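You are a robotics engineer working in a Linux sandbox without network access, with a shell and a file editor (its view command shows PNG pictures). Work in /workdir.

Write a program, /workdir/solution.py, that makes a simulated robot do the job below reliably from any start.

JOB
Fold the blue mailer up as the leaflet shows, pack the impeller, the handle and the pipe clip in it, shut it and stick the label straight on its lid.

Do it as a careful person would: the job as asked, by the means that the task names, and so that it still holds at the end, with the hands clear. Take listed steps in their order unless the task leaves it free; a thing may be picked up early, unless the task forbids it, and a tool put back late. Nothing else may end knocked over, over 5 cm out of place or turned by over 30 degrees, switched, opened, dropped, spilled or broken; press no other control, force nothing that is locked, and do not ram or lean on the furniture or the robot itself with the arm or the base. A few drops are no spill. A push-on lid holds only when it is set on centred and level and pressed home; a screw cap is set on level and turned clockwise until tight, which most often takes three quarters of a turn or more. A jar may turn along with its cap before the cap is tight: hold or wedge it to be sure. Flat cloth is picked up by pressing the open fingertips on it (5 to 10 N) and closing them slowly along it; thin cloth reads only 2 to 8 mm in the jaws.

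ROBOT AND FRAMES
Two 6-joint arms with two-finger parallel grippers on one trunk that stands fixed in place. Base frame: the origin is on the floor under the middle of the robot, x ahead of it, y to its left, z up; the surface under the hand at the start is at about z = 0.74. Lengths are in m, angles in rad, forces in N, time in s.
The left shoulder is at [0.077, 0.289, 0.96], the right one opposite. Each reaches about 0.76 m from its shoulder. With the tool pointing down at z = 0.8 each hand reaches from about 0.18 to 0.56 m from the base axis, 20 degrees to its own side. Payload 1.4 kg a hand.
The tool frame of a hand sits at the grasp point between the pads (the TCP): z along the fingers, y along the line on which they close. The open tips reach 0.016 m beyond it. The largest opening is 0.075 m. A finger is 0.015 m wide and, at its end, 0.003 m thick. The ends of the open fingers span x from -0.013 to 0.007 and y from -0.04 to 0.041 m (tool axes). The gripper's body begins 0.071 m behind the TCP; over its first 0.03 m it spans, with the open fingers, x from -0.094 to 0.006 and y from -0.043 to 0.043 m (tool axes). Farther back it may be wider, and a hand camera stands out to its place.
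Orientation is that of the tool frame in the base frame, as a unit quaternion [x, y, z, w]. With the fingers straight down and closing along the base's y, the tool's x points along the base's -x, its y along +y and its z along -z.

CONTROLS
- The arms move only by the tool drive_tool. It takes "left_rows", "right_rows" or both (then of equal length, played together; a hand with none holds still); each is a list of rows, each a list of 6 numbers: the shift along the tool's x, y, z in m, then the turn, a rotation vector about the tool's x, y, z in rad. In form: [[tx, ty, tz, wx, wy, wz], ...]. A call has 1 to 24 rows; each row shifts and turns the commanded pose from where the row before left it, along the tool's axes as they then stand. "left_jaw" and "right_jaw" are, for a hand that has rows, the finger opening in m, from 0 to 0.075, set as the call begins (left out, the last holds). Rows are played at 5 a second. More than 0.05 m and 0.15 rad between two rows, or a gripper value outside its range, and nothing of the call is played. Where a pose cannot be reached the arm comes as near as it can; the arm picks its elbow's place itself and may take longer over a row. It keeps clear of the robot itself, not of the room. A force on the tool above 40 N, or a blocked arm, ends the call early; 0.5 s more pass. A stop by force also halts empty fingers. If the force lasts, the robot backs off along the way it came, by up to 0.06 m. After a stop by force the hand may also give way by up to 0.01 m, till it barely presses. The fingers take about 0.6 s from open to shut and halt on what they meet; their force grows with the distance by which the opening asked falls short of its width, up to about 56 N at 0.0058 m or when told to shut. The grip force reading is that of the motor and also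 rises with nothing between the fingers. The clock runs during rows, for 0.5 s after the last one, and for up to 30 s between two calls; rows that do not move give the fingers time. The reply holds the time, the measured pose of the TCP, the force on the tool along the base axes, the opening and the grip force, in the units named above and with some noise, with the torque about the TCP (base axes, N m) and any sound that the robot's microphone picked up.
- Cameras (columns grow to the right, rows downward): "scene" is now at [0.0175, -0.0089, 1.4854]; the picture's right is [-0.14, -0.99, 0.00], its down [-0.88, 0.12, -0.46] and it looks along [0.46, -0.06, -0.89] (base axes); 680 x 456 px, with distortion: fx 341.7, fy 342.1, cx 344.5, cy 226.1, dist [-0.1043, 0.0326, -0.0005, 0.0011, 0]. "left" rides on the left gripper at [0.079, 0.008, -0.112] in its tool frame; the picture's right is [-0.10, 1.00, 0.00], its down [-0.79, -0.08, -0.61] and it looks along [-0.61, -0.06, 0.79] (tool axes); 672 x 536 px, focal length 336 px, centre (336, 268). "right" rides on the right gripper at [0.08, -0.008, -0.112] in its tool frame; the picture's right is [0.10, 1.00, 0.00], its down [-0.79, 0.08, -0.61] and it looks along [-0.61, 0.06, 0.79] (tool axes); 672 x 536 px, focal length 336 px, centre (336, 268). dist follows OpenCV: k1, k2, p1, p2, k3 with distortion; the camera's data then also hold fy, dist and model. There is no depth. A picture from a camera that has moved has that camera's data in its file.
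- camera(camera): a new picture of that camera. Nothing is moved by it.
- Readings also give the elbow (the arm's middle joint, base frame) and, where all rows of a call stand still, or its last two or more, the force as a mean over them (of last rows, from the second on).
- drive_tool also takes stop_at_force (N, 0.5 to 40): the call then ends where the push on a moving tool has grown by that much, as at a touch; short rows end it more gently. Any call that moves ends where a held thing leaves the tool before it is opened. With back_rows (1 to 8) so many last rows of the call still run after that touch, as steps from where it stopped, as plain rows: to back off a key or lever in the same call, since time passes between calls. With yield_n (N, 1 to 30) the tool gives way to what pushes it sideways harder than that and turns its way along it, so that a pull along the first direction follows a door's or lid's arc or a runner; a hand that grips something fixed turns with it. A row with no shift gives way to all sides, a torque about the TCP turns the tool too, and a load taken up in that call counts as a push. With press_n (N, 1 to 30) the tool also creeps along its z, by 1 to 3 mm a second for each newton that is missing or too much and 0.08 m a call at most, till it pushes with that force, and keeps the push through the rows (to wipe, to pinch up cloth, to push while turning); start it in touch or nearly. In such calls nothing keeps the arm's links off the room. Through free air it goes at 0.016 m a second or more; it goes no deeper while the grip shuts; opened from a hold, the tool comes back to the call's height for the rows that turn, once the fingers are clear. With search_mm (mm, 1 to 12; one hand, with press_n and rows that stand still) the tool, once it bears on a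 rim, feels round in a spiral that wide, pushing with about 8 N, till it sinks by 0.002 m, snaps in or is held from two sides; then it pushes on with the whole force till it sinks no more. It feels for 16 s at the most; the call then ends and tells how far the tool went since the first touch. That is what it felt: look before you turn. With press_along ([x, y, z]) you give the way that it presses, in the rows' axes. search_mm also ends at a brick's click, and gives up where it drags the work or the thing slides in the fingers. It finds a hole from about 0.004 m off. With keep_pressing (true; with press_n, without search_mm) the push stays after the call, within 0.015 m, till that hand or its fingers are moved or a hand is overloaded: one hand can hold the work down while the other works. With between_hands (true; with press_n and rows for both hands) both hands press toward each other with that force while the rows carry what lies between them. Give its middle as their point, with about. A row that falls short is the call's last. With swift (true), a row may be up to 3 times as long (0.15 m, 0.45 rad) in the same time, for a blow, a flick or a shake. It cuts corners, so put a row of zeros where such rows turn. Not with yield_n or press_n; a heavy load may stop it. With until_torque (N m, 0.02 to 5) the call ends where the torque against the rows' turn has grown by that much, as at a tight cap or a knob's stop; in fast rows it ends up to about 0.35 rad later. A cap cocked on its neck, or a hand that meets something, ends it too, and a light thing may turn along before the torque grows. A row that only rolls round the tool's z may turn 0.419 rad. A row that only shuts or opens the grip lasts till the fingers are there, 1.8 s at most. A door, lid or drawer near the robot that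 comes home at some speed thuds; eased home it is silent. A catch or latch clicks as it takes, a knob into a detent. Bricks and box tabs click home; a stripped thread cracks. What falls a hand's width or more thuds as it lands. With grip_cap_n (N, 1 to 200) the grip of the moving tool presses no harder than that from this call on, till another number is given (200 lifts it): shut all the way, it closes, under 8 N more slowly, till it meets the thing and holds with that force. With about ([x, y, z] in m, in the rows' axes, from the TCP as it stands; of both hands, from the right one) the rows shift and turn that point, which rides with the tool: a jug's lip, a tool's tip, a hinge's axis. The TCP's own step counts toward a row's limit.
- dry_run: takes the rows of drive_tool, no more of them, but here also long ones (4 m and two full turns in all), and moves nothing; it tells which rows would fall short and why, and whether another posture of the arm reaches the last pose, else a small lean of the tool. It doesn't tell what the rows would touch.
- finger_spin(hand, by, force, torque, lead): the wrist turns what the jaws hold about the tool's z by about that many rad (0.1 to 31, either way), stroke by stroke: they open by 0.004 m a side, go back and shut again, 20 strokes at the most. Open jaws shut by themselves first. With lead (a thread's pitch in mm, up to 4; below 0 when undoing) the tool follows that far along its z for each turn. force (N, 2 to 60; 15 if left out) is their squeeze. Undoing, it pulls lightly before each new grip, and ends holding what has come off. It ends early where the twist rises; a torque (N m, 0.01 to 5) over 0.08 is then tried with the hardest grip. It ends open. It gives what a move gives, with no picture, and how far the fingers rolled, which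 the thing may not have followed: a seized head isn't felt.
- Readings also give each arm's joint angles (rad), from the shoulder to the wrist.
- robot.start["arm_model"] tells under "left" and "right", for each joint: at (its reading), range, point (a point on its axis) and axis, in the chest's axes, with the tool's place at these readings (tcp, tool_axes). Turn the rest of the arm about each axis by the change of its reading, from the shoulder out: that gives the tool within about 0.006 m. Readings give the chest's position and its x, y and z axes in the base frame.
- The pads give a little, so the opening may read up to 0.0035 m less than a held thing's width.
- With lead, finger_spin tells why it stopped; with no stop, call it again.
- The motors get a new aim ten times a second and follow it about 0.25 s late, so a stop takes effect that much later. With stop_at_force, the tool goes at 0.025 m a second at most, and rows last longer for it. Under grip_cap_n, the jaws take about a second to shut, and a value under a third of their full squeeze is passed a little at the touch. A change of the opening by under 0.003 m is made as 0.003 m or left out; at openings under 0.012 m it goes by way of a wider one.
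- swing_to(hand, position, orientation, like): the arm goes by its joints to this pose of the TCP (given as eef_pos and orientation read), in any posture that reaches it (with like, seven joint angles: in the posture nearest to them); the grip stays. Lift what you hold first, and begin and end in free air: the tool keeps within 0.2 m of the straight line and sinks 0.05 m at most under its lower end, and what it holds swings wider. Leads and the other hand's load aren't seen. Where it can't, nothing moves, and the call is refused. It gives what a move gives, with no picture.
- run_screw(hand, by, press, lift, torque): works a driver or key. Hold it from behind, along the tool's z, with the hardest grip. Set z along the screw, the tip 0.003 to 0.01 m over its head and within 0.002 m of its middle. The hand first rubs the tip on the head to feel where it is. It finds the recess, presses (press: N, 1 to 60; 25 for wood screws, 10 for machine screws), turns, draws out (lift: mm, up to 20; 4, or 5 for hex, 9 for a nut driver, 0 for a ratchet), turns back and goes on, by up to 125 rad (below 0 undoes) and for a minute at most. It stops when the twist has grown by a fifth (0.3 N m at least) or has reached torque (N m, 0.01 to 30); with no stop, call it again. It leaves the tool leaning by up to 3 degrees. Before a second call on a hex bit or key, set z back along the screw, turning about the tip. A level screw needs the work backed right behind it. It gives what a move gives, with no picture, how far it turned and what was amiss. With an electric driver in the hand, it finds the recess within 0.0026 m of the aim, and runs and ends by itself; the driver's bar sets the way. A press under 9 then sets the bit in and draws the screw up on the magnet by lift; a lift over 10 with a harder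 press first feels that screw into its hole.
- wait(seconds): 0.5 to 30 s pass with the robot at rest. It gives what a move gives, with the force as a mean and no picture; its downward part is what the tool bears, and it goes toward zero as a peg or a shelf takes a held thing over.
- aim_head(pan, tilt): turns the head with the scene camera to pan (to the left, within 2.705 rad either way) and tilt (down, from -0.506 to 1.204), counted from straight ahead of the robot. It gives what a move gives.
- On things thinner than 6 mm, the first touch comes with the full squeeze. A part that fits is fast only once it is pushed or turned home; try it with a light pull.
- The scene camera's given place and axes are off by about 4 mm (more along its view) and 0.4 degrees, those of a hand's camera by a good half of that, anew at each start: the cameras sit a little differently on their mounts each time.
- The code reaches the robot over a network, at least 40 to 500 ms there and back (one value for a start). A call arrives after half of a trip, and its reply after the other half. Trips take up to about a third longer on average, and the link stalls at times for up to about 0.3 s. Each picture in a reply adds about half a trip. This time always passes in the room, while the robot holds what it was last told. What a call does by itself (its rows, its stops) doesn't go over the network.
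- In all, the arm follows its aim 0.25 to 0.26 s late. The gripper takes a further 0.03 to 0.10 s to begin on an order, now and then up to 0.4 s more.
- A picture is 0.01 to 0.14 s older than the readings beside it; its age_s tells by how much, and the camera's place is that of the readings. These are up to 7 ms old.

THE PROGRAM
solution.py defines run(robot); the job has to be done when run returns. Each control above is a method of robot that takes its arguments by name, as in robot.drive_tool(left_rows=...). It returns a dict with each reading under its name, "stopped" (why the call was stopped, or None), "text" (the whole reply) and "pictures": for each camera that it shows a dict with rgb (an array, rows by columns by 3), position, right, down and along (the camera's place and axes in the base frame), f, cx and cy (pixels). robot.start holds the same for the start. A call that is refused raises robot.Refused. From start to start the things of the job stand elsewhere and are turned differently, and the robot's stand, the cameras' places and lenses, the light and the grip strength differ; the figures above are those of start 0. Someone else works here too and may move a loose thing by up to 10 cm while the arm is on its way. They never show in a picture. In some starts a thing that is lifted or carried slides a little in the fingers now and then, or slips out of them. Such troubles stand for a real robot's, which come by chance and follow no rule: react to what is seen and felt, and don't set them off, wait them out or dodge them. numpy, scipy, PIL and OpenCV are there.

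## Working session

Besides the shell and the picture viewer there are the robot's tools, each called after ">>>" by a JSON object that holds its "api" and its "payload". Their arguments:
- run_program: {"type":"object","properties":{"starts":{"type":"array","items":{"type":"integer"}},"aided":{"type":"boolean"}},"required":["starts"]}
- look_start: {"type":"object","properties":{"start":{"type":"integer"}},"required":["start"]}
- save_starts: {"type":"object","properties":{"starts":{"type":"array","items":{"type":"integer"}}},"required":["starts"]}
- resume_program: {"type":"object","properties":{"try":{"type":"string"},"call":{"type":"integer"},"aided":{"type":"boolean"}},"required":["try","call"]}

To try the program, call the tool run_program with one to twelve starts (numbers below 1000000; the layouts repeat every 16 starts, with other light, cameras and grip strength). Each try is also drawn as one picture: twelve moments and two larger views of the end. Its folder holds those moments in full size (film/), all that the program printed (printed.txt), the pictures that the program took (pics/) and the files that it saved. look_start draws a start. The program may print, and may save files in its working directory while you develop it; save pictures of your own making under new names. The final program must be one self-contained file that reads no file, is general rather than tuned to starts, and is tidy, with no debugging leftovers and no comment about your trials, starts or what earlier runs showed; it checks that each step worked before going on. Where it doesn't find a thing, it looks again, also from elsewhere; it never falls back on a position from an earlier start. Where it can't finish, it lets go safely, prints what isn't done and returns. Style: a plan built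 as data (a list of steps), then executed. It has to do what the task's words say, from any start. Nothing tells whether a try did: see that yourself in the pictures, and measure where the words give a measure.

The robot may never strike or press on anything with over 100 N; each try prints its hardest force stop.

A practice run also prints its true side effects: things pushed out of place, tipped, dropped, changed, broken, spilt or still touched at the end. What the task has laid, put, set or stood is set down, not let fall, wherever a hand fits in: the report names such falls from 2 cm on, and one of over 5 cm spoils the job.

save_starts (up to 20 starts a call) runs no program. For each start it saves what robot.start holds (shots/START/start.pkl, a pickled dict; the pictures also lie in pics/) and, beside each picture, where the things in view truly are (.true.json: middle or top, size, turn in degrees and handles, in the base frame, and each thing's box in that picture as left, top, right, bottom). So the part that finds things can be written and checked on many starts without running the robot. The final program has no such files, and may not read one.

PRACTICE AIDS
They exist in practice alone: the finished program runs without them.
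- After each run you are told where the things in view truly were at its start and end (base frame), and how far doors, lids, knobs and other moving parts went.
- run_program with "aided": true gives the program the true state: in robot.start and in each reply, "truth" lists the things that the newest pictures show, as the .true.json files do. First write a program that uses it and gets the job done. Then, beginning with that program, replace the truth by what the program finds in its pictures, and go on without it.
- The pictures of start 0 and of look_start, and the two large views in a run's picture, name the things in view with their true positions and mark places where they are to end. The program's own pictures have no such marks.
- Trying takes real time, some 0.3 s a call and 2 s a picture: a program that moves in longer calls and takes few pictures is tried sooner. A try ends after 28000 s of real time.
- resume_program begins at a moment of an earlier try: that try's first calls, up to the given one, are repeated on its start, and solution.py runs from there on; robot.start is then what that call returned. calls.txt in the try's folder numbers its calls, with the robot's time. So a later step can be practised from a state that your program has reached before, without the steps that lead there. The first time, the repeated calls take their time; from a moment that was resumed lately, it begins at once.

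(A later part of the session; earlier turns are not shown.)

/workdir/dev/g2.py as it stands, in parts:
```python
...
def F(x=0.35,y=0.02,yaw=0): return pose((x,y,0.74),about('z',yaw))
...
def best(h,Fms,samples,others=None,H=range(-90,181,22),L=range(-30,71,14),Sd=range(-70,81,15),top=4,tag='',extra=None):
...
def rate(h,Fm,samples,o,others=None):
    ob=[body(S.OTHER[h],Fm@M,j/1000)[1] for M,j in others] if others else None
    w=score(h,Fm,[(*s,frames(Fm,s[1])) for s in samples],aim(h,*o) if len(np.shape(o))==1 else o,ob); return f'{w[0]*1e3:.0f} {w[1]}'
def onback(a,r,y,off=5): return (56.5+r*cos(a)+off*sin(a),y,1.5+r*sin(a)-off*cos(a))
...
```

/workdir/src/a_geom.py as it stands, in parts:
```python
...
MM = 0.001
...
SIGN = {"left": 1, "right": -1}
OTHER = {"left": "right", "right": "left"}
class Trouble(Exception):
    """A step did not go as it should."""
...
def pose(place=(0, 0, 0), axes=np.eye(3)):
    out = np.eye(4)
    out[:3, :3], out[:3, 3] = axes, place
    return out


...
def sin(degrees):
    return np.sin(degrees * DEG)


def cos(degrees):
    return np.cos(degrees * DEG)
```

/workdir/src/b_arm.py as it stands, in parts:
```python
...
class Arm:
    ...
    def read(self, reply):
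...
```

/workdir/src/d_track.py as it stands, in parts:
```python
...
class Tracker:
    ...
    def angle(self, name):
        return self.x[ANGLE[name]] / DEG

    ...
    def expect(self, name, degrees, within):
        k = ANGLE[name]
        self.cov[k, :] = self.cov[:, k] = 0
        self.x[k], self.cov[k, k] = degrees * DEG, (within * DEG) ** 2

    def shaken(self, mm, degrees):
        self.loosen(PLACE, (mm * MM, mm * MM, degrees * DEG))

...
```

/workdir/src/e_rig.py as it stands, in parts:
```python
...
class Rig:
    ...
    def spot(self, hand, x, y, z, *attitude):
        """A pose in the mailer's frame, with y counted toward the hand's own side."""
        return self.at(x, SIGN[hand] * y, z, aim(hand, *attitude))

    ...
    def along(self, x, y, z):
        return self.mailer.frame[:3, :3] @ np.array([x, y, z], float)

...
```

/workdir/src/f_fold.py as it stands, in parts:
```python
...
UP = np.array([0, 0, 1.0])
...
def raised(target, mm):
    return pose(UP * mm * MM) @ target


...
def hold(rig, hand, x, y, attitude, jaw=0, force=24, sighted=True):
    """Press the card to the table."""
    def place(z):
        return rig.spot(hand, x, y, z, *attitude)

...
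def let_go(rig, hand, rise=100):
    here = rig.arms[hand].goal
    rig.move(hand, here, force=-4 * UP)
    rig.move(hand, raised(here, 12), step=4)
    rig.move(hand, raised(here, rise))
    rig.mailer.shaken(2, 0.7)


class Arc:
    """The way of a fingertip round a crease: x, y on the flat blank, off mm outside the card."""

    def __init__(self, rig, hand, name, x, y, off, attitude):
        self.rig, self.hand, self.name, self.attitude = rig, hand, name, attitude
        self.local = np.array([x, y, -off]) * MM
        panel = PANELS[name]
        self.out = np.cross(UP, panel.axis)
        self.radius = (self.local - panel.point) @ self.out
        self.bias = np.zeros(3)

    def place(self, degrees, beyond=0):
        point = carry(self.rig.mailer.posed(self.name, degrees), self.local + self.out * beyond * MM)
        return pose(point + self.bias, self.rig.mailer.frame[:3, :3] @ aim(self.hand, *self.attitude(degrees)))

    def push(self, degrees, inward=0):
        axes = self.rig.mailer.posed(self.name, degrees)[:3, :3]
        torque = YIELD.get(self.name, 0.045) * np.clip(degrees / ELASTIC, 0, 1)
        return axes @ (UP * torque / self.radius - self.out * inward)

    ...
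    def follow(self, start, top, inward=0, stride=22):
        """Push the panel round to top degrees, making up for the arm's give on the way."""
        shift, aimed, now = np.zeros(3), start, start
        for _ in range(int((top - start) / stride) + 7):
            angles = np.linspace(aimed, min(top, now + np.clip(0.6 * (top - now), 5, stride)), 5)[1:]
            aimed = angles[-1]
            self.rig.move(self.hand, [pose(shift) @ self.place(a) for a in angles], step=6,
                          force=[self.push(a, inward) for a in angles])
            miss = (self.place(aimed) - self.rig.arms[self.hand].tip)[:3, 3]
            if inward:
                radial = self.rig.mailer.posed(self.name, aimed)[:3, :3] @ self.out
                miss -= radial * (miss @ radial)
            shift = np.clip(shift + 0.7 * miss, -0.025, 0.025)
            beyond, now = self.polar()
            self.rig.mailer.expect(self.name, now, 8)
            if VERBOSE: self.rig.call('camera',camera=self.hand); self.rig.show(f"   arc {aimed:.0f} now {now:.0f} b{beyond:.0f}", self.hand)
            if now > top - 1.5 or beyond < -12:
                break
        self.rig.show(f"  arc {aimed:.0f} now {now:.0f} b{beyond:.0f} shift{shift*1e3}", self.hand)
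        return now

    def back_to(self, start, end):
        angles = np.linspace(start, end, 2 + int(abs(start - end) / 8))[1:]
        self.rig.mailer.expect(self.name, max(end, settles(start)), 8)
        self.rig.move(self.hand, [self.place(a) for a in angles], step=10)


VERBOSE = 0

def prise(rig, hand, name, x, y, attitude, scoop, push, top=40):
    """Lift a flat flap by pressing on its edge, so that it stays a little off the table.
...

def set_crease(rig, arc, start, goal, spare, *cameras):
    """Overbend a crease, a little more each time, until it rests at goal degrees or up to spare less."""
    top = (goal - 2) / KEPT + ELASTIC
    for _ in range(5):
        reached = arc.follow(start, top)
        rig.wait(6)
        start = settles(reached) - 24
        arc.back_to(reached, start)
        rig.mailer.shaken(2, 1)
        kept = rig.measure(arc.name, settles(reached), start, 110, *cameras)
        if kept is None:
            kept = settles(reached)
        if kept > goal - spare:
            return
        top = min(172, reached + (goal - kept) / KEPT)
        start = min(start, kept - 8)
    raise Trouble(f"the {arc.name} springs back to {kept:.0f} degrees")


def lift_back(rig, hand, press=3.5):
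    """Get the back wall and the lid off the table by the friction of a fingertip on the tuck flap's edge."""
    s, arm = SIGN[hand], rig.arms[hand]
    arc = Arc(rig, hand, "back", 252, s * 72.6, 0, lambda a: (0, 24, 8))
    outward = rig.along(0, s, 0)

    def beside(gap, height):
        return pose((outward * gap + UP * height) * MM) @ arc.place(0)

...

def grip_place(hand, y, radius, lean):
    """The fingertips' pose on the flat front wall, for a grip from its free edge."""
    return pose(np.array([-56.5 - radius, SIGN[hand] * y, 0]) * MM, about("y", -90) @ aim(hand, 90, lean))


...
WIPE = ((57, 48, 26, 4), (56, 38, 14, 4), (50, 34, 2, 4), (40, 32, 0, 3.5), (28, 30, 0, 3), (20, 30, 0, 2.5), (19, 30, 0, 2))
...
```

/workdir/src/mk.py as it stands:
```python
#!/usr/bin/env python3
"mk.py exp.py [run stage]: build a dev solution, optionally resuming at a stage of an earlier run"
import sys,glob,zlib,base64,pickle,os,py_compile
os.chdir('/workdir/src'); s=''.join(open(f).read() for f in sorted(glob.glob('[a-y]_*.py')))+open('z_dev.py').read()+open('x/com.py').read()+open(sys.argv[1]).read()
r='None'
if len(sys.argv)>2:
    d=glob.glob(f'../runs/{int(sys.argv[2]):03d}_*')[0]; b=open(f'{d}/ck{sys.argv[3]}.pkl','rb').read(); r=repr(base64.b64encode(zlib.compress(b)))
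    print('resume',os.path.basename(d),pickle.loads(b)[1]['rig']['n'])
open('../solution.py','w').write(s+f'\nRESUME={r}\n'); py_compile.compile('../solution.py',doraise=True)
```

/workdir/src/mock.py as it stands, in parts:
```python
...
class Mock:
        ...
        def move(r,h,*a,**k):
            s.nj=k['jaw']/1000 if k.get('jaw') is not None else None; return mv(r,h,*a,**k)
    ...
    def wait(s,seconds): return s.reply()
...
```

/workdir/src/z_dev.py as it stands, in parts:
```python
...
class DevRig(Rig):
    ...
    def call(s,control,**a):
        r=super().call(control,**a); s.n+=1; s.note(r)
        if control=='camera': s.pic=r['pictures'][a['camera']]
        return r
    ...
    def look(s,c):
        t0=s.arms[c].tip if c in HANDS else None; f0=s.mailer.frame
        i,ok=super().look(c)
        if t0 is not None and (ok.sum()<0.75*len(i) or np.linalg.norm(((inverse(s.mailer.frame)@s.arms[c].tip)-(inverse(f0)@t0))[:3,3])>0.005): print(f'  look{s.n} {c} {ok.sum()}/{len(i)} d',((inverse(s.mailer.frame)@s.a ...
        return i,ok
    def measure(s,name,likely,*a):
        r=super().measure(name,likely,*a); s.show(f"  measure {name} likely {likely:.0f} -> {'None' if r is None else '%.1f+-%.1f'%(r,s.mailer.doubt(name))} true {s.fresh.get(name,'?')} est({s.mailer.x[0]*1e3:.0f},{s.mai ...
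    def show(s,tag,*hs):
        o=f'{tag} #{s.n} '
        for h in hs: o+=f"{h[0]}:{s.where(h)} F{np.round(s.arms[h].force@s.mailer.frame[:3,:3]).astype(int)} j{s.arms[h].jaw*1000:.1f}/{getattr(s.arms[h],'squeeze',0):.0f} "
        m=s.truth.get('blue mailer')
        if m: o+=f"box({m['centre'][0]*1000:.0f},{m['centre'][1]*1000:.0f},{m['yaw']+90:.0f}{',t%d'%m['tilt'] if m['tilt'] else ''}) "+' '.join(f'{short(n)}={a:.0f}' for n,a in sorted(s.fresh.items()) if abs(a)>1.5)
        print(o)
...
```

View /tmp/m.png

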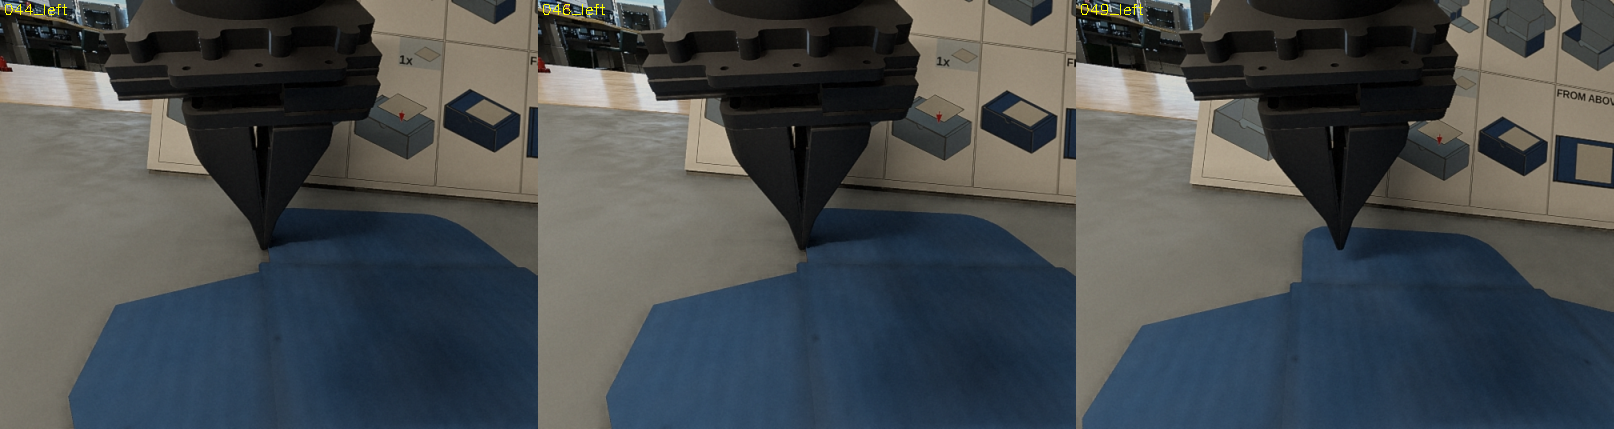

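```bash
cd /workdir; grep -n "prise(" dev/f_fold_wing.py src/x/*.py | head; sed -n '/^def lift_lid/,/^def raise_back/p' dev/f_fold_wing.py; cat dev/g2.py | head -70; sed -n 1,60p dev/geo.py
```

```text
dev/f_fold_wing.py:101:def prise(rig, hand, name, x, y, attitude, scoop, push, top=40):
dev/f_fold_wing.py:150:    prise(rig, hand, wing, 192, s * 135.7, (0, 18, 0), (0, 20, 55), 7)
def lift_lid(rig, hand):
    """Get a finger behind the back wall, by way of the lid's wing."""
    s, wing = SIGN[hand], hand + " wing"
    prise(rig, hand, wing, 192, s * 135.7, (0, 18, 0), (0, 20, 55), 7)
    let_go(rig, OTHER[hand], 40)
    hold(rig, OTHER[hand], -30, 10, (90, 12, -38))
    rig.look(hand)
    rig.move(hand, rig.spot(hand, 186, 146, 4, 0, 20, 55), settle=2)
    rig.move(hand, [rig.spot(hand, 186, y, z, 0, 20, 56) for y, z in ((115, 6), (95, 7), (82, 7))], step=5,
             force=[rig.along(0, -s * f, 0) for f in (0, 1, 2.5)])
    rig.show("root", hand)
    angles = np.array([10, 20, 32, 45])
    rig.move(hand, [rig.spot(hand, 56 + 130 * cos(1.1 * a), 80, 5 + 130 * sin(1.1 * a), 0, 20 - a / 5,
                             min(85, 57 + 1.2 * a)) for a in angles], step=5,
             force=[rig.along(-sin(a) * (0.5 + a / 30), -s * 2.5, cos(a) * (0.5 + a / 30)) for a in angles])
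    rig.show("up", hand)
    rig.wait(3)
    rig.move(hand, [rig.spot(hand, 165, 86, 60, 0, 15, 84), rig.spot(hand, 165, 90, 36, 0, 15, 75)], step=6)
    rig.mailer.shaken(3, 1.5)
    rig.mailer.expect(wing, 24, 6)
    rig.mailer.expect("lid", 0, 2)
    kept = rig.measure("back", 20, 0, 40, "scene", hand)
    if kept is None or kept < 10:
        raise Trouble("the lid doesn't come off the table")
    rig.look(hand)
    rig.move(hand, rig.spot(hand, 155, 58, 32, 0, 12, 74), step=5)
    rig.move(hand, [rig.spot(hand, 140, 58, 52, 0, 10, 80), rig.spot(hand, 108, 58, 46, 0, 10, 78)], step=6,
             force=[rig.along(-0.5, 0, 1), rig.along(-1.5, 0, 2)])


def raise_back(rig, hand):
"clearance checks in the terms of solution.py"
import sys,os; sys.path[:0]=['/workdir','/workdir/dev']; os.chdir('/workdir/dev')
import geo,numpy as np,cv2,solution as S
from solution import aim,pose,about,sin,cos
def P(x,y,z,R): return pose(np.array([x,y,z])/1000,R)
def F(x=0.35,y=0.02,yaw=0): return pose((x,y,0.74),about('z',yaw))
def save(d): cv2.imwrite('/tmp/m.png',np.hstack(d))
check=geo.check
import itertools
ARM={h:S.Arm(h,geo.S0) for h in S.HANDS}
def pd(fr,Pw,skip=()):
    "min distance of points to each convex panel (approx outside corners)"
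    o={}
    for n,M in fr.items():
        if n in skip: continue
        p=S.PANELS[n]; Q=(Pw[:,:3]-M[:3,3])@M[:3,:3]; e=np.maximum((Q@p.normals.T-p.reach).max(1),0)
        o[n]=(np.hypot(e,Q[:,2])-0.0015-(Pw[:,3] if Pw.shape[1]>3 else 0))
    return o
NAME={''.join(w[0] for w in n.split()) if ' ' in n else n:n for n in S.CREASES}
def frames(Fm,ang):
    a={NAME[k]:v for k,v in ang.items()}
    return S.panel_poses(Fm,[a.get(n,0)*S.DEG for n in S.CREASES])
def iks(h,M,q=None):
    a=ARM[h]; d=M[:2,3]-[0.06,0.3*S.SIGN[h]]
    for q0 in([] if q is None else [q])+[np.array([-np.arctan2(d[1],d[0]),0.5,1.5,1.0,1.57,r]) for r in(0,1.4,-1.4)]:
        r=solve(a,M,q0)
        if r is not None: return r
def solve(a,target,q):
    w=np.array([1,1,1,.2,.2,.2]); last=9
    for k in range(25):
        m,jac=a.jacobian(q,S.TIP); miss=w*np.r_[target[:3,3]-m[:3,3],cv2.Rodrigues(target[:3,:3]@m[:3,:3].T)[0].ravel()]; e=np.linalg.norm(miss)
        if e<3e-4: return q
        if k>5 and e>0.93*last: return None
        last=e; jac=w[:,None]*jac; st=np.linalg.solve(jac.T@jac+1e-4*np.eye(6),jac.T@miss)
        q=np.clip(q+st*min(1,0.6/np.abs(st).max()),*(a.limits+[0.03,-0.03]).T)
def handclear(h,M,jaw,fr,extra=None):
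    Pw,l=geo.cloud(h,M,jaw); Q=Pw[l>0]; ll=l[l>0]; out={'plate':geo.plate(Pw).min()-0.012,'table':Pw[l>1,2].min()-0.743}
    dep=((M[:3,3]-Q)@M[:3,2]); k=np.where(ll==1,np.clip(0.07/np.maximum(dep,0.02),1,3),1)
    for n,d in pd(fr,Q).items(): out[n]=(d*k).min()
    if TIPS[0]: Z=Pw[l==0]; Z=Z[(M[:3,3]-Z)@M[:3,2]>0.007]; out['tip']=min(d.min() for d in pd(fr,Z).values())*6+0.006
    c=S.carry(M,np.array([-0.03,0,-0.09]))
    if (S.first_hit(fr,c,Q[ll>1][::3])<1).any() or any((S.first_hit(fr,S.carry(M,np.array([0,sg*jaw/2,0.0])),Q[(ll==1)&(sg*((Q-M[:3,3])@M[:3,1])>0)][::2])<1).any() for sg in(1,-1)): out['cross']=-0.02
    if extra: out['x']=extra(Pw)
    return out
def body(h,M,jaw,q=None):
    q=iks(h,M,q); return (None,None) if q is None else (q,geo.full(h,M,q,jaw))
FORCE=[0]; TIPS=[0]
def score(h,Fm,samples,R,others=None,floor=-1,extra=None):
    worst=(1,''); Ms=[Fm@P(*s[0],R) for s in samples]; frs=[s[3] for s in samples]
    for M,s,fr in zip(Ms,samples,frs):
        worst=min(worst,*[(v,k) for k,v in handclear(h,M,s[2]/1000,fr,extra).items()])
        if worst[0]<floor: return worst
    q=None
    for i,(M,s,fr) in enumerate(zip(Ms,samples,frs)):
        q=iks(h,M,q)
        if q is None: return(-1,'ik')
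        L=geo.links(h,q); worst=min(worst,(geo.margin(h,q)/10-0.003,'joint'),(geo.plate(L[:,:3]).min()-0.045,'lplate'),*[(d.min(),'L'+n) for n,d in pd(fr,L).items()])
        if FORCE[0]:
            a=ARM[h]; qc=q+a.jacobian(q,S.TIP)[1][:3].T@np.array([0,0,-FORCE[0]])/S.STIFFNESS; C=geo.full(h,a.chain(qc)[0]@S.TIP,qc,s[2]/1000)
            worst=min(worst,((geo.plate(C[:,:3])-C[:,3]).min()-0.013,'cplate'))
        if others is not None:
            A=geo.full(h,M,q,s[2]/1000)
            for B in others: worst=min(worst,(geo.armarm(A[::2],B[::2])-0.015,'arm'))
        if worst[0]<floor: return worst
    return worst
def best(h,Fms,samples,others=None,H=range(-90,181,22),L=range(-30,71,14),Sd=range(-70,81,15),top=4,tag='',extra=None):
    "samples: (xyz, angles, jaw); others: list of (pose in mailer frame, jaw mm) of the other hand"
    Fms=Fms if isinstance(Fms,list) else [Fms]
    pre=[]
    for Fm in Fms:
"offline geometry: hand cloud, mailer panels, clearances, wireframe views"
import pickle,cv2
from kin0 import *
exec(open('lib1.py').read().split('class Arm')[0])
S0=pickle.load(open('/workdir/shots/0/start.pkl','rb')); K={h:Kin(S0['arm_model'][h]) for h in('left','right')}
def boxpts(lo,hi,d=0.012):
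    g=[np.linspace(a,b,max(2,int((b-a)/d)+1)) for a,b in zip(lo,hi)]; P=np.array(np.meshgrid(*g)).reshape(3,-1).T
    return P[((P==lo)|(P==hi)).any(1)]
import functools
@functools.cache
def hand(h,jaw=0):
    "points in the tip frame, labels 0 tip end,1 finger,2 body,3 camera"
    o=[];l=[]
    for d in np.r_[0:0.02:0.004,0.02:0.072:0.008]:
        x0=max(-0.094,-0.003-1.25*d); 
        for x in np.linspace(x0,0.007,max(3,int((0.007-x0)/0.006))):
            th=0.003+0.27*d
            for y in(jaw/2,jaw/2+th):
                for s in(1,-1): o.append([x,s*y,0.016-d]); l.append(0 if d<0.022 else 1)
    B=[boxpts([-0.094,-0.043,-0.088],[0.006,0.043,-0.066])]
    a=np.arange(16)*np.pi/8; B.append(np.array([[-0.044+0.03*np.cos(t),0.03*np.sin(t),z] for t in a for z in np.arange(-0.1,-0.16,-0.012)]))
    cy=0.008 if h=='left' else -0.008; C=boxpts([-0.021,-0.021,-0.025],[0.021,0.021,0.002])@ry(-37.7).T+[0.079,cy,-0.112]
    C=np.vstack([C,np.linspace([0.0,cy,-0.13],[0.075,cy,-0.13],8)])
    B=np.vstack(B); return np.vstack([o,B,C])-TIP,np.r_[l,[2]*len(B),[3]*len(C)]
def links(h,q):
    p,R,Pj,A=K[h].fk(q,True); o=[]
    for a,b,r in((Pj[1],Pj[2],0.04),(Pj[2],Pj[3],0.035),(Pj[3],Pj[4],0.035),(Pj[4],Pj[5],0.032)):
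        o+=[[*x,r] for x in np.linspace(a,b,max(2,int(np.linalg.norm(b-a)/0.03)))]
    o+=[[*(Pj[4]+A[4]*t),0.036] for t in(-0.022,0.022)]+[[*(Pj[3]+A[3]*t),0.038] for t in(-0.03,0.03)]
    return np.array(o)
def ik(h,M,q=None):
    M=M@T(-TIP); best=None
    d=M[:2,3]-[0.06,0.3 if h=='left' else -0.3]
    for q0 in([] if q is None else [q])+[[-np.arctan2(d[1],d[0]),0.5,1.5,1.0,1.57,r] for r in(0,1.5,-1.5)]:
        q1,e=K[h].ik(M[:3,3],M[:3,:3],q0)
        if best is None or e<best[1]: best=(q1,e)
        if e<1e-4: break
    return best
def margin(h,q): return np.minimum(q-K[h].rng[:,0],K[h].rng[:,1]-q).min()
# panels: name: (parent, hinge point, hinge axis, outline mm)
def _panels():
    o={'base':(None,None,None,[(-56.5,-88.4),(56.5,-88.4),(56.5,88.4),(-56.5,88.4)]),
    'front':('base',(-56.5,0),(0,1),[(-56.5,-85),(-56.5,85),(-124,85),(-124,10),(-116,6),(-114,0),(-116,-6),(-124,-10),(-124,-85)]),
    'back':('base',(56.5,0),(0,-1),[(56.5,-85),(124.5,-85),(124.5,85),(56.5,85)]),
    'lid':('back',(124.5,0),(0,-1),[(124.5,-77.5),(234.3,-77.5),(234.3,77.5),(124.5,77.5)]),
    'tuck':('lid',(234.3,0),(0,-1),[(234.3,-72.6),(276,-72.6),(290,-66.7),(295.8,-52.6),(295.8,52.6),(290,66.7),(276,72.6),(234.3,72.6)])}
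    for s,n in((1,'L'),(-1,'R')):
        m=lambda p:[(x,s*y) for x,y in p]; ear=[(60,85),(121,85),(121,111),(106,137),(60,137)]
        o['outer'+n]=('base',(0,s*88.4),(s,0),m([(-58,88.4),(58,88.4),(58,156.5),(-58,156.5)]))
        o['top'+n]=('outer'+n,(0,s*156.5),(s,0),m([(-54,156.5),(54,156.5),(54,163.2),(-54,163.2)]))
        o['inner'+n]=('top'+n,(0,s*163.2),(s,0),m([(-53.7,163.2),(53.7,163.2),(51,228.5),(-51,228.5)]))
        o['fear'+n]=('front',(0,s*85),(s,0),m([(-x,y) for x,y in ear])); o['bear'+n]=('back',(0,s*85),(s,0),m(ear))
        o['wing'+n]=('lid',(0,s*77.5),(s,0),m([(126,77.5),(226.6,77.5),(207,135.7),(172,135.7),(153,120),(137,101)]))
    return o
PAN=_panels()
def pframes(ang,F=np.eye(4)):
    o={}
    for n,(par,p,a,_) in PAN.items():
        if par is None: o[n]=F@T((0,0,0.0015)); continue
        p=np.array([*p,0])/1000; o[n]=o[par]@T(p,rotv(np.array([*a,0])*ang.get(n,0)*D))@T(-p)
```

```bash
cd /workdir/src; cp f_fold.py ../dev/f_fold_tuckedge.py; python3 - <<'E'
import re
s=open('f_fold.py').read()
a=s.index('def prise('); b=s.index('def set_crease(')
s=s[:a]+s[b:]
a=s.index('def lift_back('); b=s.index('def grip_place(')
s=s[:a]+'''def lift_back(rig, hand, press=6.5):
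    """Get the back wall and the lid off the table by the friction of a fingertip on the edge at a wing's root."""
    s, arm = SIGN[hand], rig.arms[hand]
    arc = Arc(rig, hand, "back", 222, s * 91, 0, lambda a: (71, 28, 0), edge=(0.95, s * 0.32))
    rig.move(hand, [raised(arc.place(0, 12), 70), raised(arc.place(0, 12), 22)], jaw=0, settle=1)
    rig.look(hand)
    rig.move(hand, raised(arc.place(0, 9), 7), settle=2)
    rig.move(hand, raised(arc.place(0, 9), 0), step=2, force=-1.5 * UP)
    ramp = np.linspace(0.15, 1, 7)
    rig.move(hand, [arc.place(0, 9 - 9 * k) for k in ramp], force=[arc.push(0, press * k) - 1.5 * UP for k in ramp])
    arc.bias = (arm.tip - arc.place(0))[:3, 3]
    rig.call("camera", camera=hand); rig.show("edge", hand)
    reached = arc.follow(0, 42, press, 9)
    arc.bias = np.zeros(3)
    rig.wait(3)
    rig.move(hand, [arc.place(reached - 12, 4), arc.place(reached - 18, 10)], force=[arc.push(13, press / 2), 0 * UP], step=10)
    rig.move(hand, pose(rig.along(10, s * 80, 20) * MM) @ arm.goal)
    rig.mailer.shaken(3, 1.5)
    rig.mailer.expect("lid", 2, 3)
    kept = rig.measure("back", 15, 0, 40, "scene", hand)
    if kept is None or kept < 10:
        raise Trouble("the back wall doesn't come off the table")


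def raise_back(rig, hand):
    """Push the back wall upright from under the tuck flap."""
    arc = Arc(rig, hand, "back", 250, SIGN[hand] * 52, 6, lambda a: (5, 12, 76))
    start = rig.mailer.angle("back") - 5
    aside = pose(rig.along(0, SIGN[hand] * 50, 12) * MM)
    rig.move(hand, [raised(aside @ aside @ arc.place(start), 60), aside @ arc.place(start)], settle=1)
    rig.look(hand)
    rig.move(hand, arc.place(start), step=10)
    reached = arc.follow(start, 88, stride=25)
    arc.back_to(reached, 35)
    rig.move(hand, aside @ aside @ arc.place(35))
    rig.mailer.shaken(2, 1)
    rig.mailer.expect("lid", 3, 3)
    rig.measure("back", 45, 25, 70, "scene", hand)


def overbend_back(rig, hand):
    """Push the back wall far over the base, so that it stays nearly upright."""
    def attitude(a):
        return np.interp(a, [50, 90], [5, 12]), np.interp(a, [30, 90], [12, 4]), np.interp(a, [45, 100, 140], [76, 68, 48])

    arc = Arc(rig, hand, "back", 243, SIGN[hand] * 52, 6, attitude)
    start = rig.mailer.angle("back") - 9
    aside = pose(rig.along(0, SIGN[hand] * 60, 12) * MM)
    rig.move(hand, [raised(aside @ aside @ arc.place(start), 40), aside @ arc.place(start)], jaw=0, settle=1)
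    rig.look(hand)
    rig.move(hand, arc.place(start), step=10)
    reached = arc.follow(start, 138, stride=25)
    rig.wait(8)
    arc.back_to(reached, 60)
    rig.move(hand, aside @ aside @ arc.place(60))
    rig.mailer.shaken(2, 1)
    rig.mailer.expect("lid", 3, 3)
    rig.measure("back", 80, 55, 100, "scene", hand)


'''+s[b:]
s=s.replace('''    def __init__(self, rig, hand, name, x, y, off, attitude):
''','''    def __init__(self, rig, hand, name, x, y, off, attitude, edge=None):
''').replace('''        self.bias = np.zeros(3)

''','''        self.edge = self.out if edge is None else np.r_[edge, 0]
        self.bias = np.zeros(3)

''',1).replace("self.local + self.out * beyond * MM","self.local + self.edge * beyond * MM").replace("- self.out * inward)","- self.edge * inward)").replace("[:3, :3] @ self.out\n                miss","[:3, :3] @ self.edge\n                miss").replace("VERBOSE = 0","VERBOSE = 1")
open('f_fold.py','w').write(s)
E
cat > x/x4.py <<'E'
DEV=[(init,),(slide,0.33,0.02,0),(hold,'right',30,25,(90,12,-38),0,28),(lift_back,'left'),(raise_back,'left'),(stop,),(let_go,'right'),(slide,0.41,0.02,0),(hold,'right',10,145,(0,10,25)),(overbend_back,'left'),(let_go,'right'),(raise_front,'right'),(hold_front,'right'),(fold_ear,'left','back'),(fold_ear,'left','front'),(right_back,'left',89),(curl_wall,'left'),(wipe_wall,'left',WIPE),(lock_wall,'left'),(stop,)]
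E
sed -i 's/(raise_back,.left.),(stop,),/(raise_back,"left"),/' x/x4.py; ./mk.py x/x4.py 64 3; python3 mock.py 11
```

```text
resume 064_start11 26
== 3 lift_back left @26 l:tuck -1@43-43(211,93,77) l:cross -20@43-43(211,93,77)
== 4 raise_back left @46
EXC Trouble("the left hand can't reach [0.554, 0.185, 0.839]") [('raise_back', 792), ('move', 30), ('move', 634), ('commands', 20), ('commands', 166)]
```

```bash
cd /workdir/dev; sed -n 70,120p g2.py; cat > t1.py <<'E'
from g2 import *
for X in (243,):
  for a in (12,30,55,88,115,138):
    r=X-56.5; p=(56.5+r*cos(a)+6*sin(a),54,r*sin(a)-6*cos(a)+1.5)
    best('left',[F(0.32,0.02,0)] if a<100 else [F(0.41,0.02,0)],[(p,{'back':a},0)],H=range(-40,100,15),L=range(-10,71,12),Sd=range(10,91,10),top=4,tag=f'{X} {a}')
E
time python3 t1.py
```

```text
    for Fm in Fms:
        ob=None
        if others:
            ob=[body(S.OTHER[h],Fm@M,j/1000)[1] for M,j in others]
            if any(b is None for b in ob): print(tag,'other hand unreachable'); return
        pre.append((Fm,[(*s,frames(Fm,s[1])) for s in samples],ob))
    def sc(o,floor):
        w=(1,'')
        for Fm,ss,ob in pre:
            w=min(w,score(h,Fm,ss,aim(h,*o),ob,floor,extra))
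            if w[0]<floor: break
        return w
    res=[]; floor=-0.012
    G=list(itertools.product(H,L,Sd)); np.random.default_rng(0).shuffle(G)
    for o in G:
        w=sc(o,floor)
        if w[0]>=floor: res.append((w,tuple(o))); res.sort(reverse=True); floor=max(floor,res[min(len(res)-1,25)][0][0] if len(res)>25 else -1)
    out=[]
    for w,o in res:
        if any(np.linalg.norm(S.turn_of(aim(h,*o).T@aim(h,*p)))<0.6 for _,p in out): continue
        for st in(8,4):
            for _ in range(6):
                c=[tuple(np.add(o,st*sg*np.eye(3,dtype=int)[k])) for k in range(3) for sg in(1,-1)]
                c=[p for p in c if min(H)<=p[0]<=max(H) and min(L)<=p[1]<=max(L) and min(Sd)<=p[2]<=max(Sd)]
                w2,o2=max((sc(p,w[0]),p) for p in c)
                if w2[0]<=w[0]+1e-4: break
                w,o=w2,o2
        out.append((w,o))
        if len(out)>=top: break
    print(tag,' | '.join(f'{tuple(map(int,o))} {w[0]*1e3:.0f} {w[1]}' for w,o in sorted(out,reverse=True)),flush=True)
def rate(h,Fm,samples,o,others=None):
    ob=[body(S.OTHER[h],Fm@M,j/1000)[1] for M,j in others] if others else None
    w=score(h,Fm,[(*s,frames(Fm,s[1])) for s in samples],aim(h,*o) if len(np.shape(o))==1 else o,ob); return f'{w[0]*1e3:.0f} {w[1]}'
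def onback(a,r,y,off=5): return (56.5+r*cos(a)+off*sin(a),y,1.5+r*sin(a)-off*cos(a))
def onfront(a,r,y,off=4): return (-56.5-r*cos(a)-off*sin(a),y,1.5+r*sin(a)-off*cos(a))
def onear(end,side,a,r=38,z=40,off=5): return (end*(56.5+off*cos(a)-r*sin(a)),side*(85+r*cos(a)+off*sin(a)),z)
243 12 
243 30 
243 55 
243 88 (5, -10, 74) 19 joint | (5, -10, 74) 19 joint | (80, 62, 58) 18 tuck | (95, 62, 28) 15 tuck
243 115 (20, 2, 40) 35 joint | (65, 46, 60) 28 tuck | (95, 50, 20) 27 joint | (-25, -10, 10) 24 tuck
243 138 (24, 2, 24) 56 tuck | (65, 26, 34) 52 tuck | (-21, -10, 10) 50 tuck | (95, 22, 10) 49 tuck
real	0m24.633s
user	0m20.111s
sys	0m0.186s
```

```bash
cd /workdir/dev; cat > t1.py <<'E'
from g2 import *
for a in (12,18,30,55):
  for Y in (54,64):
    p=onback(a,190,Y,6)
    print(a,Y,[ (o,rate('left',F(0.32,0.02),[(p,{'back':a},0)],o)) for o in ((0,20,55),(0,20,70),(0,25,80),(0,35,75),(0,30,85),(0,45,85))])
E
time python3 t1.py
```

```text
12 54 [((0, 20, 55), '-20 cross'), ((0, 20, 70), '-20 cross'), ((0, 25, 80), '-20 cross'), ((0, 35, 75), '-20 cross'), ((0, 30, 85), '-20 cross'), ((0, 45, 85), '-20 cross')]
12 64 [((0, 20, 55), '-20 cross'), ((0, 20, 70), '-20 cross'), ((0, 25, 80), '-20 cross'), ((0, 35, 75), '-20 cross'), ((0, 30, 85), '-20 cross'), ((0, 45, 85), '-20 cross')]
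18 54 [((0, 20, 55), '-20 cross'), ((0, 20, 70), '-20 cross'), ((0, 25, 80), '-20 cross'), ((0, 35, 75), '-20 cross'), ((0, 30, 85), '-20 cross'), ((0, 45, 85), '-20 cross')]
18 64 [((0, 20, 55), '-20 cross'), ((0, 20, 70), '-20 cross'), ((0, 25, 80), '-20 cross'), ((0, 35, 75), '-20 cross'), ((0, 30, 85), '-20 cross'), ((0, 45, 85), '-20 cross')]
30 54 [((0, 20, 55), '-20 cross'), ((0, 20, 70), '-20 cross'), ((0, 25, 80), '-20 cross'), ((0, 35, 75), '-20 cross'), ((0, 30, 85), '-20 cross'), ((0, 45, 85), '-20 cross')]
30 64 [((0, 20, 55), '-20 cross'), ((0, 20, 70), '-20 cross'), ((0, 25, 80), '-20 cross'), ((0, 35, 75), '-20 cross'), ((0, 30, 85), '-20 cross'), ((0, 45, 85), '-20 cross')]
55 54 [((0, 20, 55), '-20 cross'), ((0, 20, 70), '-20 cross'), ((0, 25, 80), '-20 cross'), ((0, 35, 75), '-20 cross'), ((0, 30, 85), '-20 cross'), ((0, 45, 85), '-20 cross')]
55 64 [((0, 20, 55), '-20 cross'), ((0, 20, 70), '-20 cross'), ((0, 25, 80), '-20 cross'), ((0, 35, 75), '-20 cross'), ((0, 30, 85), '-20 cross'), ((0, 45, 85), '-20 cross')]
real	0m2.757s
user	0m2.037s
sys	0m0.156s
```

```bash
cd /workdir/dev; cat > t1.py <<'E'
from g2 import *
for a in (12,18,30,55,88):
  for r,Y,off in ((195,62,17),(205,62,17)):
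    p=onback(a,r,Y,off)
    print(a,r,[ (o,rate('left',F(0.32,0.02),[(p,{'back':a},0)],o)) for o in ((0,20,65),(0,15,72),(0,20,72),(0,25,78),(0,12,78),(10,20,78))])
for a in (40,60,88,105,120,138):
  for r,Y,off in ((195,62,17),):
    p=onback(a,r,Y,off)
    print(a,r,[ (o,rate('left',F(0.41,0.02),[(p,{'back':a},0)],o)) for o in ((0,20,72),(0,15,72),(10,10,68),(15,4,55),(20,2,40),(24,2,30))])
E
time python3 t1.py
```

```text
12 195 [((0, 20, 65), '15 left wing'), ((0, 15, 72), '6 table'), ((0, 20, 72), '5 table'), ((0, 25, 78), '-5 table'), ((0, 12, 78), '-3 table'), ((10, 20, 78), '-4 table')]
12 205 [((0, 20, 65), '18 table'), ((0, 15, 72), '8 table'), ((0, 20, 72), '7 table'), ((0, 25, 78), '-2 table'), ((0, 12, 78), '-1 table'), ((10, 20, 78), '-2 table')]
18 195 [((0, 20, 65), '15 lid'), ((0, 15, 72), '22 left wing'), ((0, 20, 72), '15 left wing'), ((0, 25, 78), '9 left wing'), ((0, 12, 78), '17 table'), ((10, 20, 78), '16 table')]
18 205 [((0, 20, 65), '20 tuck'), ((0, 15, 72), '25 tuck'), ((0, 20, 72), '22 tuck'), ((0, 25, 78), '17 left wing'), ((0, 12, 78), '20 table'), ((10, 20, 78), '19 table')]
30 195 [((0, 20, 65), '17 left wing'), ((0, 15, 72), '22 left wing'), ((0, 20, 72), '15 left wing'), ((0, 25, 78), '8 left wing'), ((0, 12, 78), '25 left wing'), ((10, 20, 78), '25 joint')]
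30 205 [((0, 20, 65), '22 tuck'), ((0, 15, 72), '25 tuck'), ((0, 20, 72), '24 tuck'), ((0, 25, 78), '16 left wing'), ((0, 12, 78), '28 joint'), ((10, 20, 78), '25 joint')]
55 195 [((0, 20, 65), '20 tuck'), ((0, 15, 72), '19 left wing'), ((0, 20, 72), '14 left wing'), ((0, 25, 78), '5 left wing'), ((0, 12, 78), '19 left wing'), ((10, 20, 78), '23 left wing')]
55 205 [((0, 20, 65), '20 tuck'), ((0, 15, 72), '24 tuck'), ((0, 20, 72), '23 tuck'), ((0, 25, 78), '10 left wing'), ((0, 12, 78), '27 left wing'), ((10, 20, 78), '26 joint')]
88 195 [((0, 20, 65), '15 tuck'), ((0, 15, 72), '25 tuck'), ((0, 20, 72), '21 tuck'), ((0, 25, 78), '21 left wing'), ((0, 12, 78), '20 left wing'), ((10, 20, 78), '20 left wing')]
88 205 [((0, 20, 65), '18 tuck'), ((0, 15, 72), '26 tuck'), ((0, 20, 72), '21 tuck'), ((0, 25, 78), '21 tuck'), ((0, 12, 78), '30 left wing'), ((10, 20, 78), '28 joint')]
40 195 [((0, 20, 72), '14 left wing'), ((0, 15, 72), '21 left wing'), ((10, 10, 68), '-1000 ik'), ((15, 4, 55), '-1000 ik'), ((20, 2, 40), '-1000 ik'), ((24, 2, 30), '-1000 ik')]
60 195 [((0, 20, 72), '15 left wing'), ((0, 15, 72), '20 left wing'), ((10, 10, 68), '-1000 ik'), ((15, 4, 55), '-1000 ik'), ((20, 2, 40), '-1000 ik'), ((24, 2, 30), '-1000 ik')]
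88 195 [((0, 20, 72), '21 tuck'), ((0, 15, 72), '25 tuck'), ((10, 10, 68), '33 joint'), ((15, 4, 55), '-1000 ik'), ((20, 2, 40), '-1000 ik'), ((24, 2, 30), '-1000 ik')]
105 195 [((0, 20, 72), '27 tuck'), ((0, 15, 72), '33 tuck'), ((10, 10, 68), '33 joint'), ((15, 4, 55), '33 joint'), ((20, 2, 40), '10 joint'), ((24, 2, 30), '1 joint')]
120 195 [((0, 20, 72), '35 tuck'), ((0, 15, 72), '36 left wing'), ((10, 10, 68), '34 joint'), ((15, 4, 55), '54 joint'), ((20, 2, 40), '34 joint'), ((24, 2, 30), '27 joint')]
138 195 [((0, 20, 72), '32 plate'), ((0, 15, 72), '33 left wing'), ((10, 10, 68), '35 joint'), ((15, 4, 55), '55 joint'), ((20, 2, 40), '60 joint'), ((24, 2, 30), '53 joint')]
real	0m4.342s
user	0m2.551s
sys	0m0.250s
```

```bash
cd /workdir/src; python3 - <<'E'
s=open('f_fold.py').read()
a=s.index('def raise_back('); b=s.index('def grip_place(')
s=s[:a]+'''def raise_back(rig, hand):
    """Push the back wall upright and far beyond, from under the tuck flap."""
    def attitude(a):
        return np.interp(a, [90, 140], [0, 12]), np.interp(a, [90, 140], [15, 8]), np.interp(a, [90, 140], [72, 52])

    other, arc = OTHER[hand], Arc(rig, hand, "back", 258, SIGN[hand] * 58, 15, attitude)
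    start = rig.mailer.angle("back") - 2
    aside = pose(rig.along(0, SIGN[hand] * 36, 16) * MM)
    rig.move(hand, [raised(aside @ aside @ arc.place(start), 30), aside @ arc.place(start)], settle=1)
    rig.look(hand)
    rig.move(hand, arc.place(start), step=10, settle=1)
    reached = arc.follow(start, 92, stride=25)
    arc.back_to(reached, 40)
    let_go(rig, other, 50)
    hold(rig, other, 10, 145, (0, 10, 25))
    reached = arc.follow(40, 143, stride=25)
    rig.wait(8)
    arc.back_to(reached, 66)
    rig.move(hand, [aside @ aside @ arc.place(66), rig.spot(hand, 40, 230, 200, 0, 10, 40)])
    let_go(rig, other, 110)
    rig.mailer.expect("lid", 3, 3)
    rig.measure("back", 80, 55, 100, "scene", hand)


'''+s[b:]
s=s.replace("rig.move(hand, pose(rig.along(10, s * 80, 20) * MM) @ arm.goal)","rig.move(hand, pose(rig.along(15, s * 60, 45) * MM) @ arm.goal)")
open('f_fold.py','w').write(s)
E
cat > x/x4.py <<'E'
DEV=[(init,),(slide,0.33,0.02,0),(hold,'right',30,25,(90,12,-38),0,28),(lift_back,'left'),(raise_back,'left'),(slide,0.41,0.02,0),(raise_front,'right'),(hold_front,'right'),(fold_ear,'left','back'),(fold_ear,'left','front'),(right_back,'left',89),(curl_wall,'left'),(wipe_wall,'left',WIPE),(lock_wall,'left'),(stop,)]
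E
./mk.py x/x4.py 64 3; python3 mock.py 11
```

```text
resume 064_start11 26
== 3 lift_back left @26 l:tuck -1@43-43(211,93,77) l:cross -20@43-43(211,93,77)
== 4 raise_back left @46 l:cross -20@49-81(253,58,48) r:cplate 0@67-67(10,-145,3) l:tuck -1@74-74(-67,58,162)
== 5 slide 0.41 0.02 0 @88 l:Ltuck -20@90-99(21,124,3) l:Llid -16@90-99(21,124,3) l:Lleft wing -29@91-99(78,123,3) l:lid -2@96-99(35,124,3) l:left wing -1@96-99(78,123,3) l:cross -20@96-99(21,124,3) l:back -2@96-96(35,124,3) l:left back ear -4@96-96(64,123,3) r:Ltuck -28@96-99(38,-126,3) r:lid -2@96-99(38,-126,3) r:right wing -2@96-99(38,-126,3) r:cross -20@96-99(23,-126,3) r:Llid -11@96-99(53,-126,3) r:Lright wing -28@96-97(84,-127,3) r:back -2@96-96(38,-126,3) r:right back ear -4@96-96(68,-127,3)
== 6 raise_front right @103 l:tuck -3@106-111(101,10,159) l:cross -20@106-111(91,10,162) l:lid -2@106-111(122,10,148) l:Ltuck -33@106-111(172,10,105) r:cross -20@120-120(-51,-45,37) r:front -4@120-120(-56,-45,37)
== 7 hold_front right @123 r:cross -20@126-127(-77,-25,34) r:front 0@127-127(-71,-25,37)
== 8 fold_ear left back @130 l:cross -20@133-152(69,124,17) l:left back ear -3@152-152(30,58,24)
== 9 fold_ear left front @155 l:cross -20@158-177(-54,125,37) l:left front ear -4@177-177(-20,67,37)
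== 10 right_back left 89 @180 r:front -4@183-192(-57,-25,39) r:cross -20@183-192(-57,-25,39) l:left wing -1@184-191(70,72,52) l:cross -20@186-191(74,72,50)
== 11 curl_wall left @195 r:front -4@197-199(-57,-25,39) r:cross -20@197-199(-57,-27,45)
== 12 wipe_wall left ((57, 48, 26, 4), (56, 38, 14 l:carm 14@208-208(-1,74,51) l:cross -20@210-216(6,75,40) l:left front ear -0@212-216(8,75,37) l:left back ear -0@214-216(20,76,20)
== 13 lock_wall left @218 l:left front ear -2@218-230(20,76,13) l:left back ear -2@218-230(20,76,13) l:cross -20@218-230(20,76,19) l:cplate 8@228-228(20,76,13)
EXC Trouble("the tabs of the left wall didn't click") [('lock_wall', 1004)]
```

```bash
cd /workdir/src; sed -i 's/hold(rig, other, 10, 145, (0, 10, 25))/hold(rig, other, 20, 148, (0, 4, 25), force=18)/; s/rig.along(15, s \* 60, 45)/rig.along(22, s * 60, 25)/' f_fold.py; sed -i "s/(raise_back,'left'),/(raise_back,'left'),(stop,),/" x/x4.py; ./mk.py x/x4.py 64 3; python3 mock.py 11
```

```text
resume 064_start11 26
== 3 lift_back left @26 l:tuck -1@43-43(211,93,77) l:cross -20@43-43(211,93,77)
== 4 raise_back left @46 l:cross -20@49-81(253,58,48) l:tuck -1@74-74(-67,58,162)
== 5 stop @88
```

>>> {"api": "resume_program", "payload": {"try": "064_start11", "call": 26, "aided": true}}

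```text
start 11: the program ran to its end; ended at 88 s after 19 calls; force stops 0; side effects: wp mailer is still touched; picture: runs/065_start11/film.png
truly, at the start (base frame, m): blue mailer middle [0.256, 0.042, 0.741], turned -98.0 degrees; impeller middle [0.341, 0.363, 0.748], turned -130.0 degrees; blue mailer inside top [0.26, 0.042, 0.743], turned -98.0 degrees; handle middle [0.527, 0.298, 0.748], turned 97.0 degrees; pipe clip middle [0.423, 0.427, 0.748], turned 170.0 degrees; label middle [0.232, -0.3, 0.815], turned -119.0 degrees; label feeder middle [0.264, -0.319, 0.777], turned -119.0 degrees; blue mailer right lid wing middle [0.419, -0.084, 0.741], turned to 0.0 degrees (shut 90.0, open 0.0); blue mailer right inner wall middle [0.228, -0.152, 0.741], turned to 0.0 degrees (shut 90.0, open 0.0); blue mailer right back ear middle [0.329, -0.079, 0.741], turned to 0.0 degrees (shut 90.0, open 0.0); blue mailer right wall top middle [0.234, -0.116, 0.741], turned to 0.0 degrees (shut 90.0, open 0.0); blue mailer right outer wall middle [0.239, -0.079, 0.741], turned to -0.0 degrees (shut 90.0, open 0.0); blue mailer lid middle [0.434, 0.017, 0.741], turned to -0.0 degrees (shut 90.0, open 0.0); blue mailer tuck flap middle [0.518, 0.006, 0.741], turned to -0.0 degrees (shut 90.0, open 0.0); blue mailer back wall middle [0.346, 0.03, 0.741], turned to -0.0 degrees (shut 90.0, open 0.0); blue mailer left inner wall middle [0.283, 0.237, 0.741], turned to 0.0 degrees (shut 90.0, open 0.0)
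truly, at the end (base frame, m): blue mailer middle [0.313, 0.023, 0.741], turned -92.0 degrees; impeller middle [0.341, 0.363, 0.748], turned -130.0 degrees; blue mailer inside top [0.317, 0.023, 0.743], turned -92.0 degrees; handle middle [0.527, 0.298, 0.748], turned 97.0 degrees; label middle [0.232, -0.3, 0.815], turned -119.0 degrees; blue mailer back wall middle [0.404, 0.02, 0.741], turned to -0.0 degrees (shut 90.0, open 0.0); blue mailer right outer wall middle [0.31, -0.1, 0.742], turned to 0.0 degrees (shut 90.0, open 0.0); blue mailer right back ear middle [0.399, -0.09, 0.742], turned to 0.0 degrees (shut 90.0, open 0.0); blue mailer front wall middle [0.223, 0.025, 0.742], turned to 0.0 degrees (shut 90.0, open 0.0); blue mailer left lid wing middle [0.496, 0.12, 0.742], turned to 0.7 degrees (shut 90.0, open 0.0); blue mailer right wall top middle [0.309, -0.137, 0.742], turned to 0.2 degrees (shut 90.0, open 0.0); blue mailer right front ear middle [0.221, -0.085, 0.742], turned to 0.0 degrees (shut 90.0, open 0.0); blue mailer left outer wall middle [0.317, 0.145, 0.742], turned to 0.0 degrees (shut 90.0, open 0.0); blue mailer left back ear middle [0.406, 0.13, 0.742], turned to 0.0 degrees (shut 90.0, open 0.0); blue mailer lid middle [0.493, 0.018, 0.742], turned to 0.3 degrees (shut 90.0, open 0.0); blue mailer right inner wall middle [0.308, -0.174, 0.742], turned to -0.0 degrees (shut 90.0, open 0.0)
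truly, parts that move: blue mailer right lid wing turns from 90 (shut) to 0 (open) degrees: 0 at the start, 0 to 0 on the way, 0 at the end; blue mailer right inner wall turns from 90 (shut) to 0 (open) degrees: 0 at the start, 0 to 0 on the way, -0 at the end; blue mailer right back ear turns from 90 (shut) to 0 (open) degrees: 0 at the start, 0 to 0 on the way, 0 at the end; blue mailer right wall top turns from 90 (shut) to 0 (open) degrees: 0 at the start, 0 to 0.2 on the way, 0.2 at the end; blue mailer right outer wall turns from 90 (shut) to 0 (open) degrees: -0 at the start, -0 to -0 on the way, 0 at the end; blue mailer lid turns from 90 (shut) to 0 (open) degrees: -0 at the start, -0 to 9.2 on the way, 0.3 at the end; blue mailer tuck flap turns from 90 (shut) to 0 (open) degrees: -0 at the start, -0.6 to -0 on the way, -0.6 at the end; blue mailer back wall turns from 90 (shut) to 0 (open) degrees: -0 at the start, -0 to 10 on the way, -0 at the end
== 3 lift_back left @26 t=55.3
edge #35 l:[218.3  90.2   3.7] F[10  2  2] j0.0/42 box(314,23,-2) 
   arc 9 now 8 b-0 #37 l:[216.1  90.1  27.9] F[11  2 -2] j0.0/41 box(314,23,-2) back=5 lw=2 lid=4
   arc 17 now 16 b-1 #39 l:[210.6  90.4  49.3] F[10  1  0] j0.0/41 box(314,23,-2) back=10 lw=3 lid=9
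   arc 25 now 32 b-53 #41 l:[148.6  83.5  62.6] F[ 1 -1  0] j0.0/42 box(313,23,-2) 
  arc 25 now 32 b-53 shift[ 4.7 -7.8 -3.3] #41 l:[148.6  83.5  62.6] F[ 1 -1  0] j0.0/42 box(313,23,-2) 
  measure back likely 15 -> 0.2+-1.1 true -0.0 est(314,25,-1) #45 box(313,23,-2) 
EXC Trouble("the back wall doesn't come off the table") [('lift_back', 784)]
```

```bash
cd /workdir; ls runs/065_start11/pics/*left.png; python3 - <<'E'
import cv2,glob,numpy as np
fs=sorted(glob.glob('runs/065_start11/pics/*_left.png'))[-5:-1]
ims=[cv2.resize(cv2.imread(f)[::-1,::-1][230:380,240:420],None,fx=2.5,fy=2.5,interpolation=cv2.INTER_CUBIC) for f in fs]
cv2.imwrite('/tmp/m.png',np.clip(np.hstack(ims)*1.6,0,255)); print(fs)
E
```

```text
runs/065_start11/pics/039_left.png
runs/065_start11/pics/046_left.png
runs/065_start11/pics/049_left.png
runs/065_start11/pics/051_left.png
runs/065_start11/pics/054_left.png
['runs/065_start11/pics/039_left.png', 'runs/065_start11/pics/046_left.png', 'runs/065_start11/pics/049_left.png', 'runs/065_start11/pics/051_left.png'][ WARN:0@0.361] global loadsave.cpp:1063 imwrite_ Unsupported depth image for selected encoder is fallbacked to CV_8U.
```

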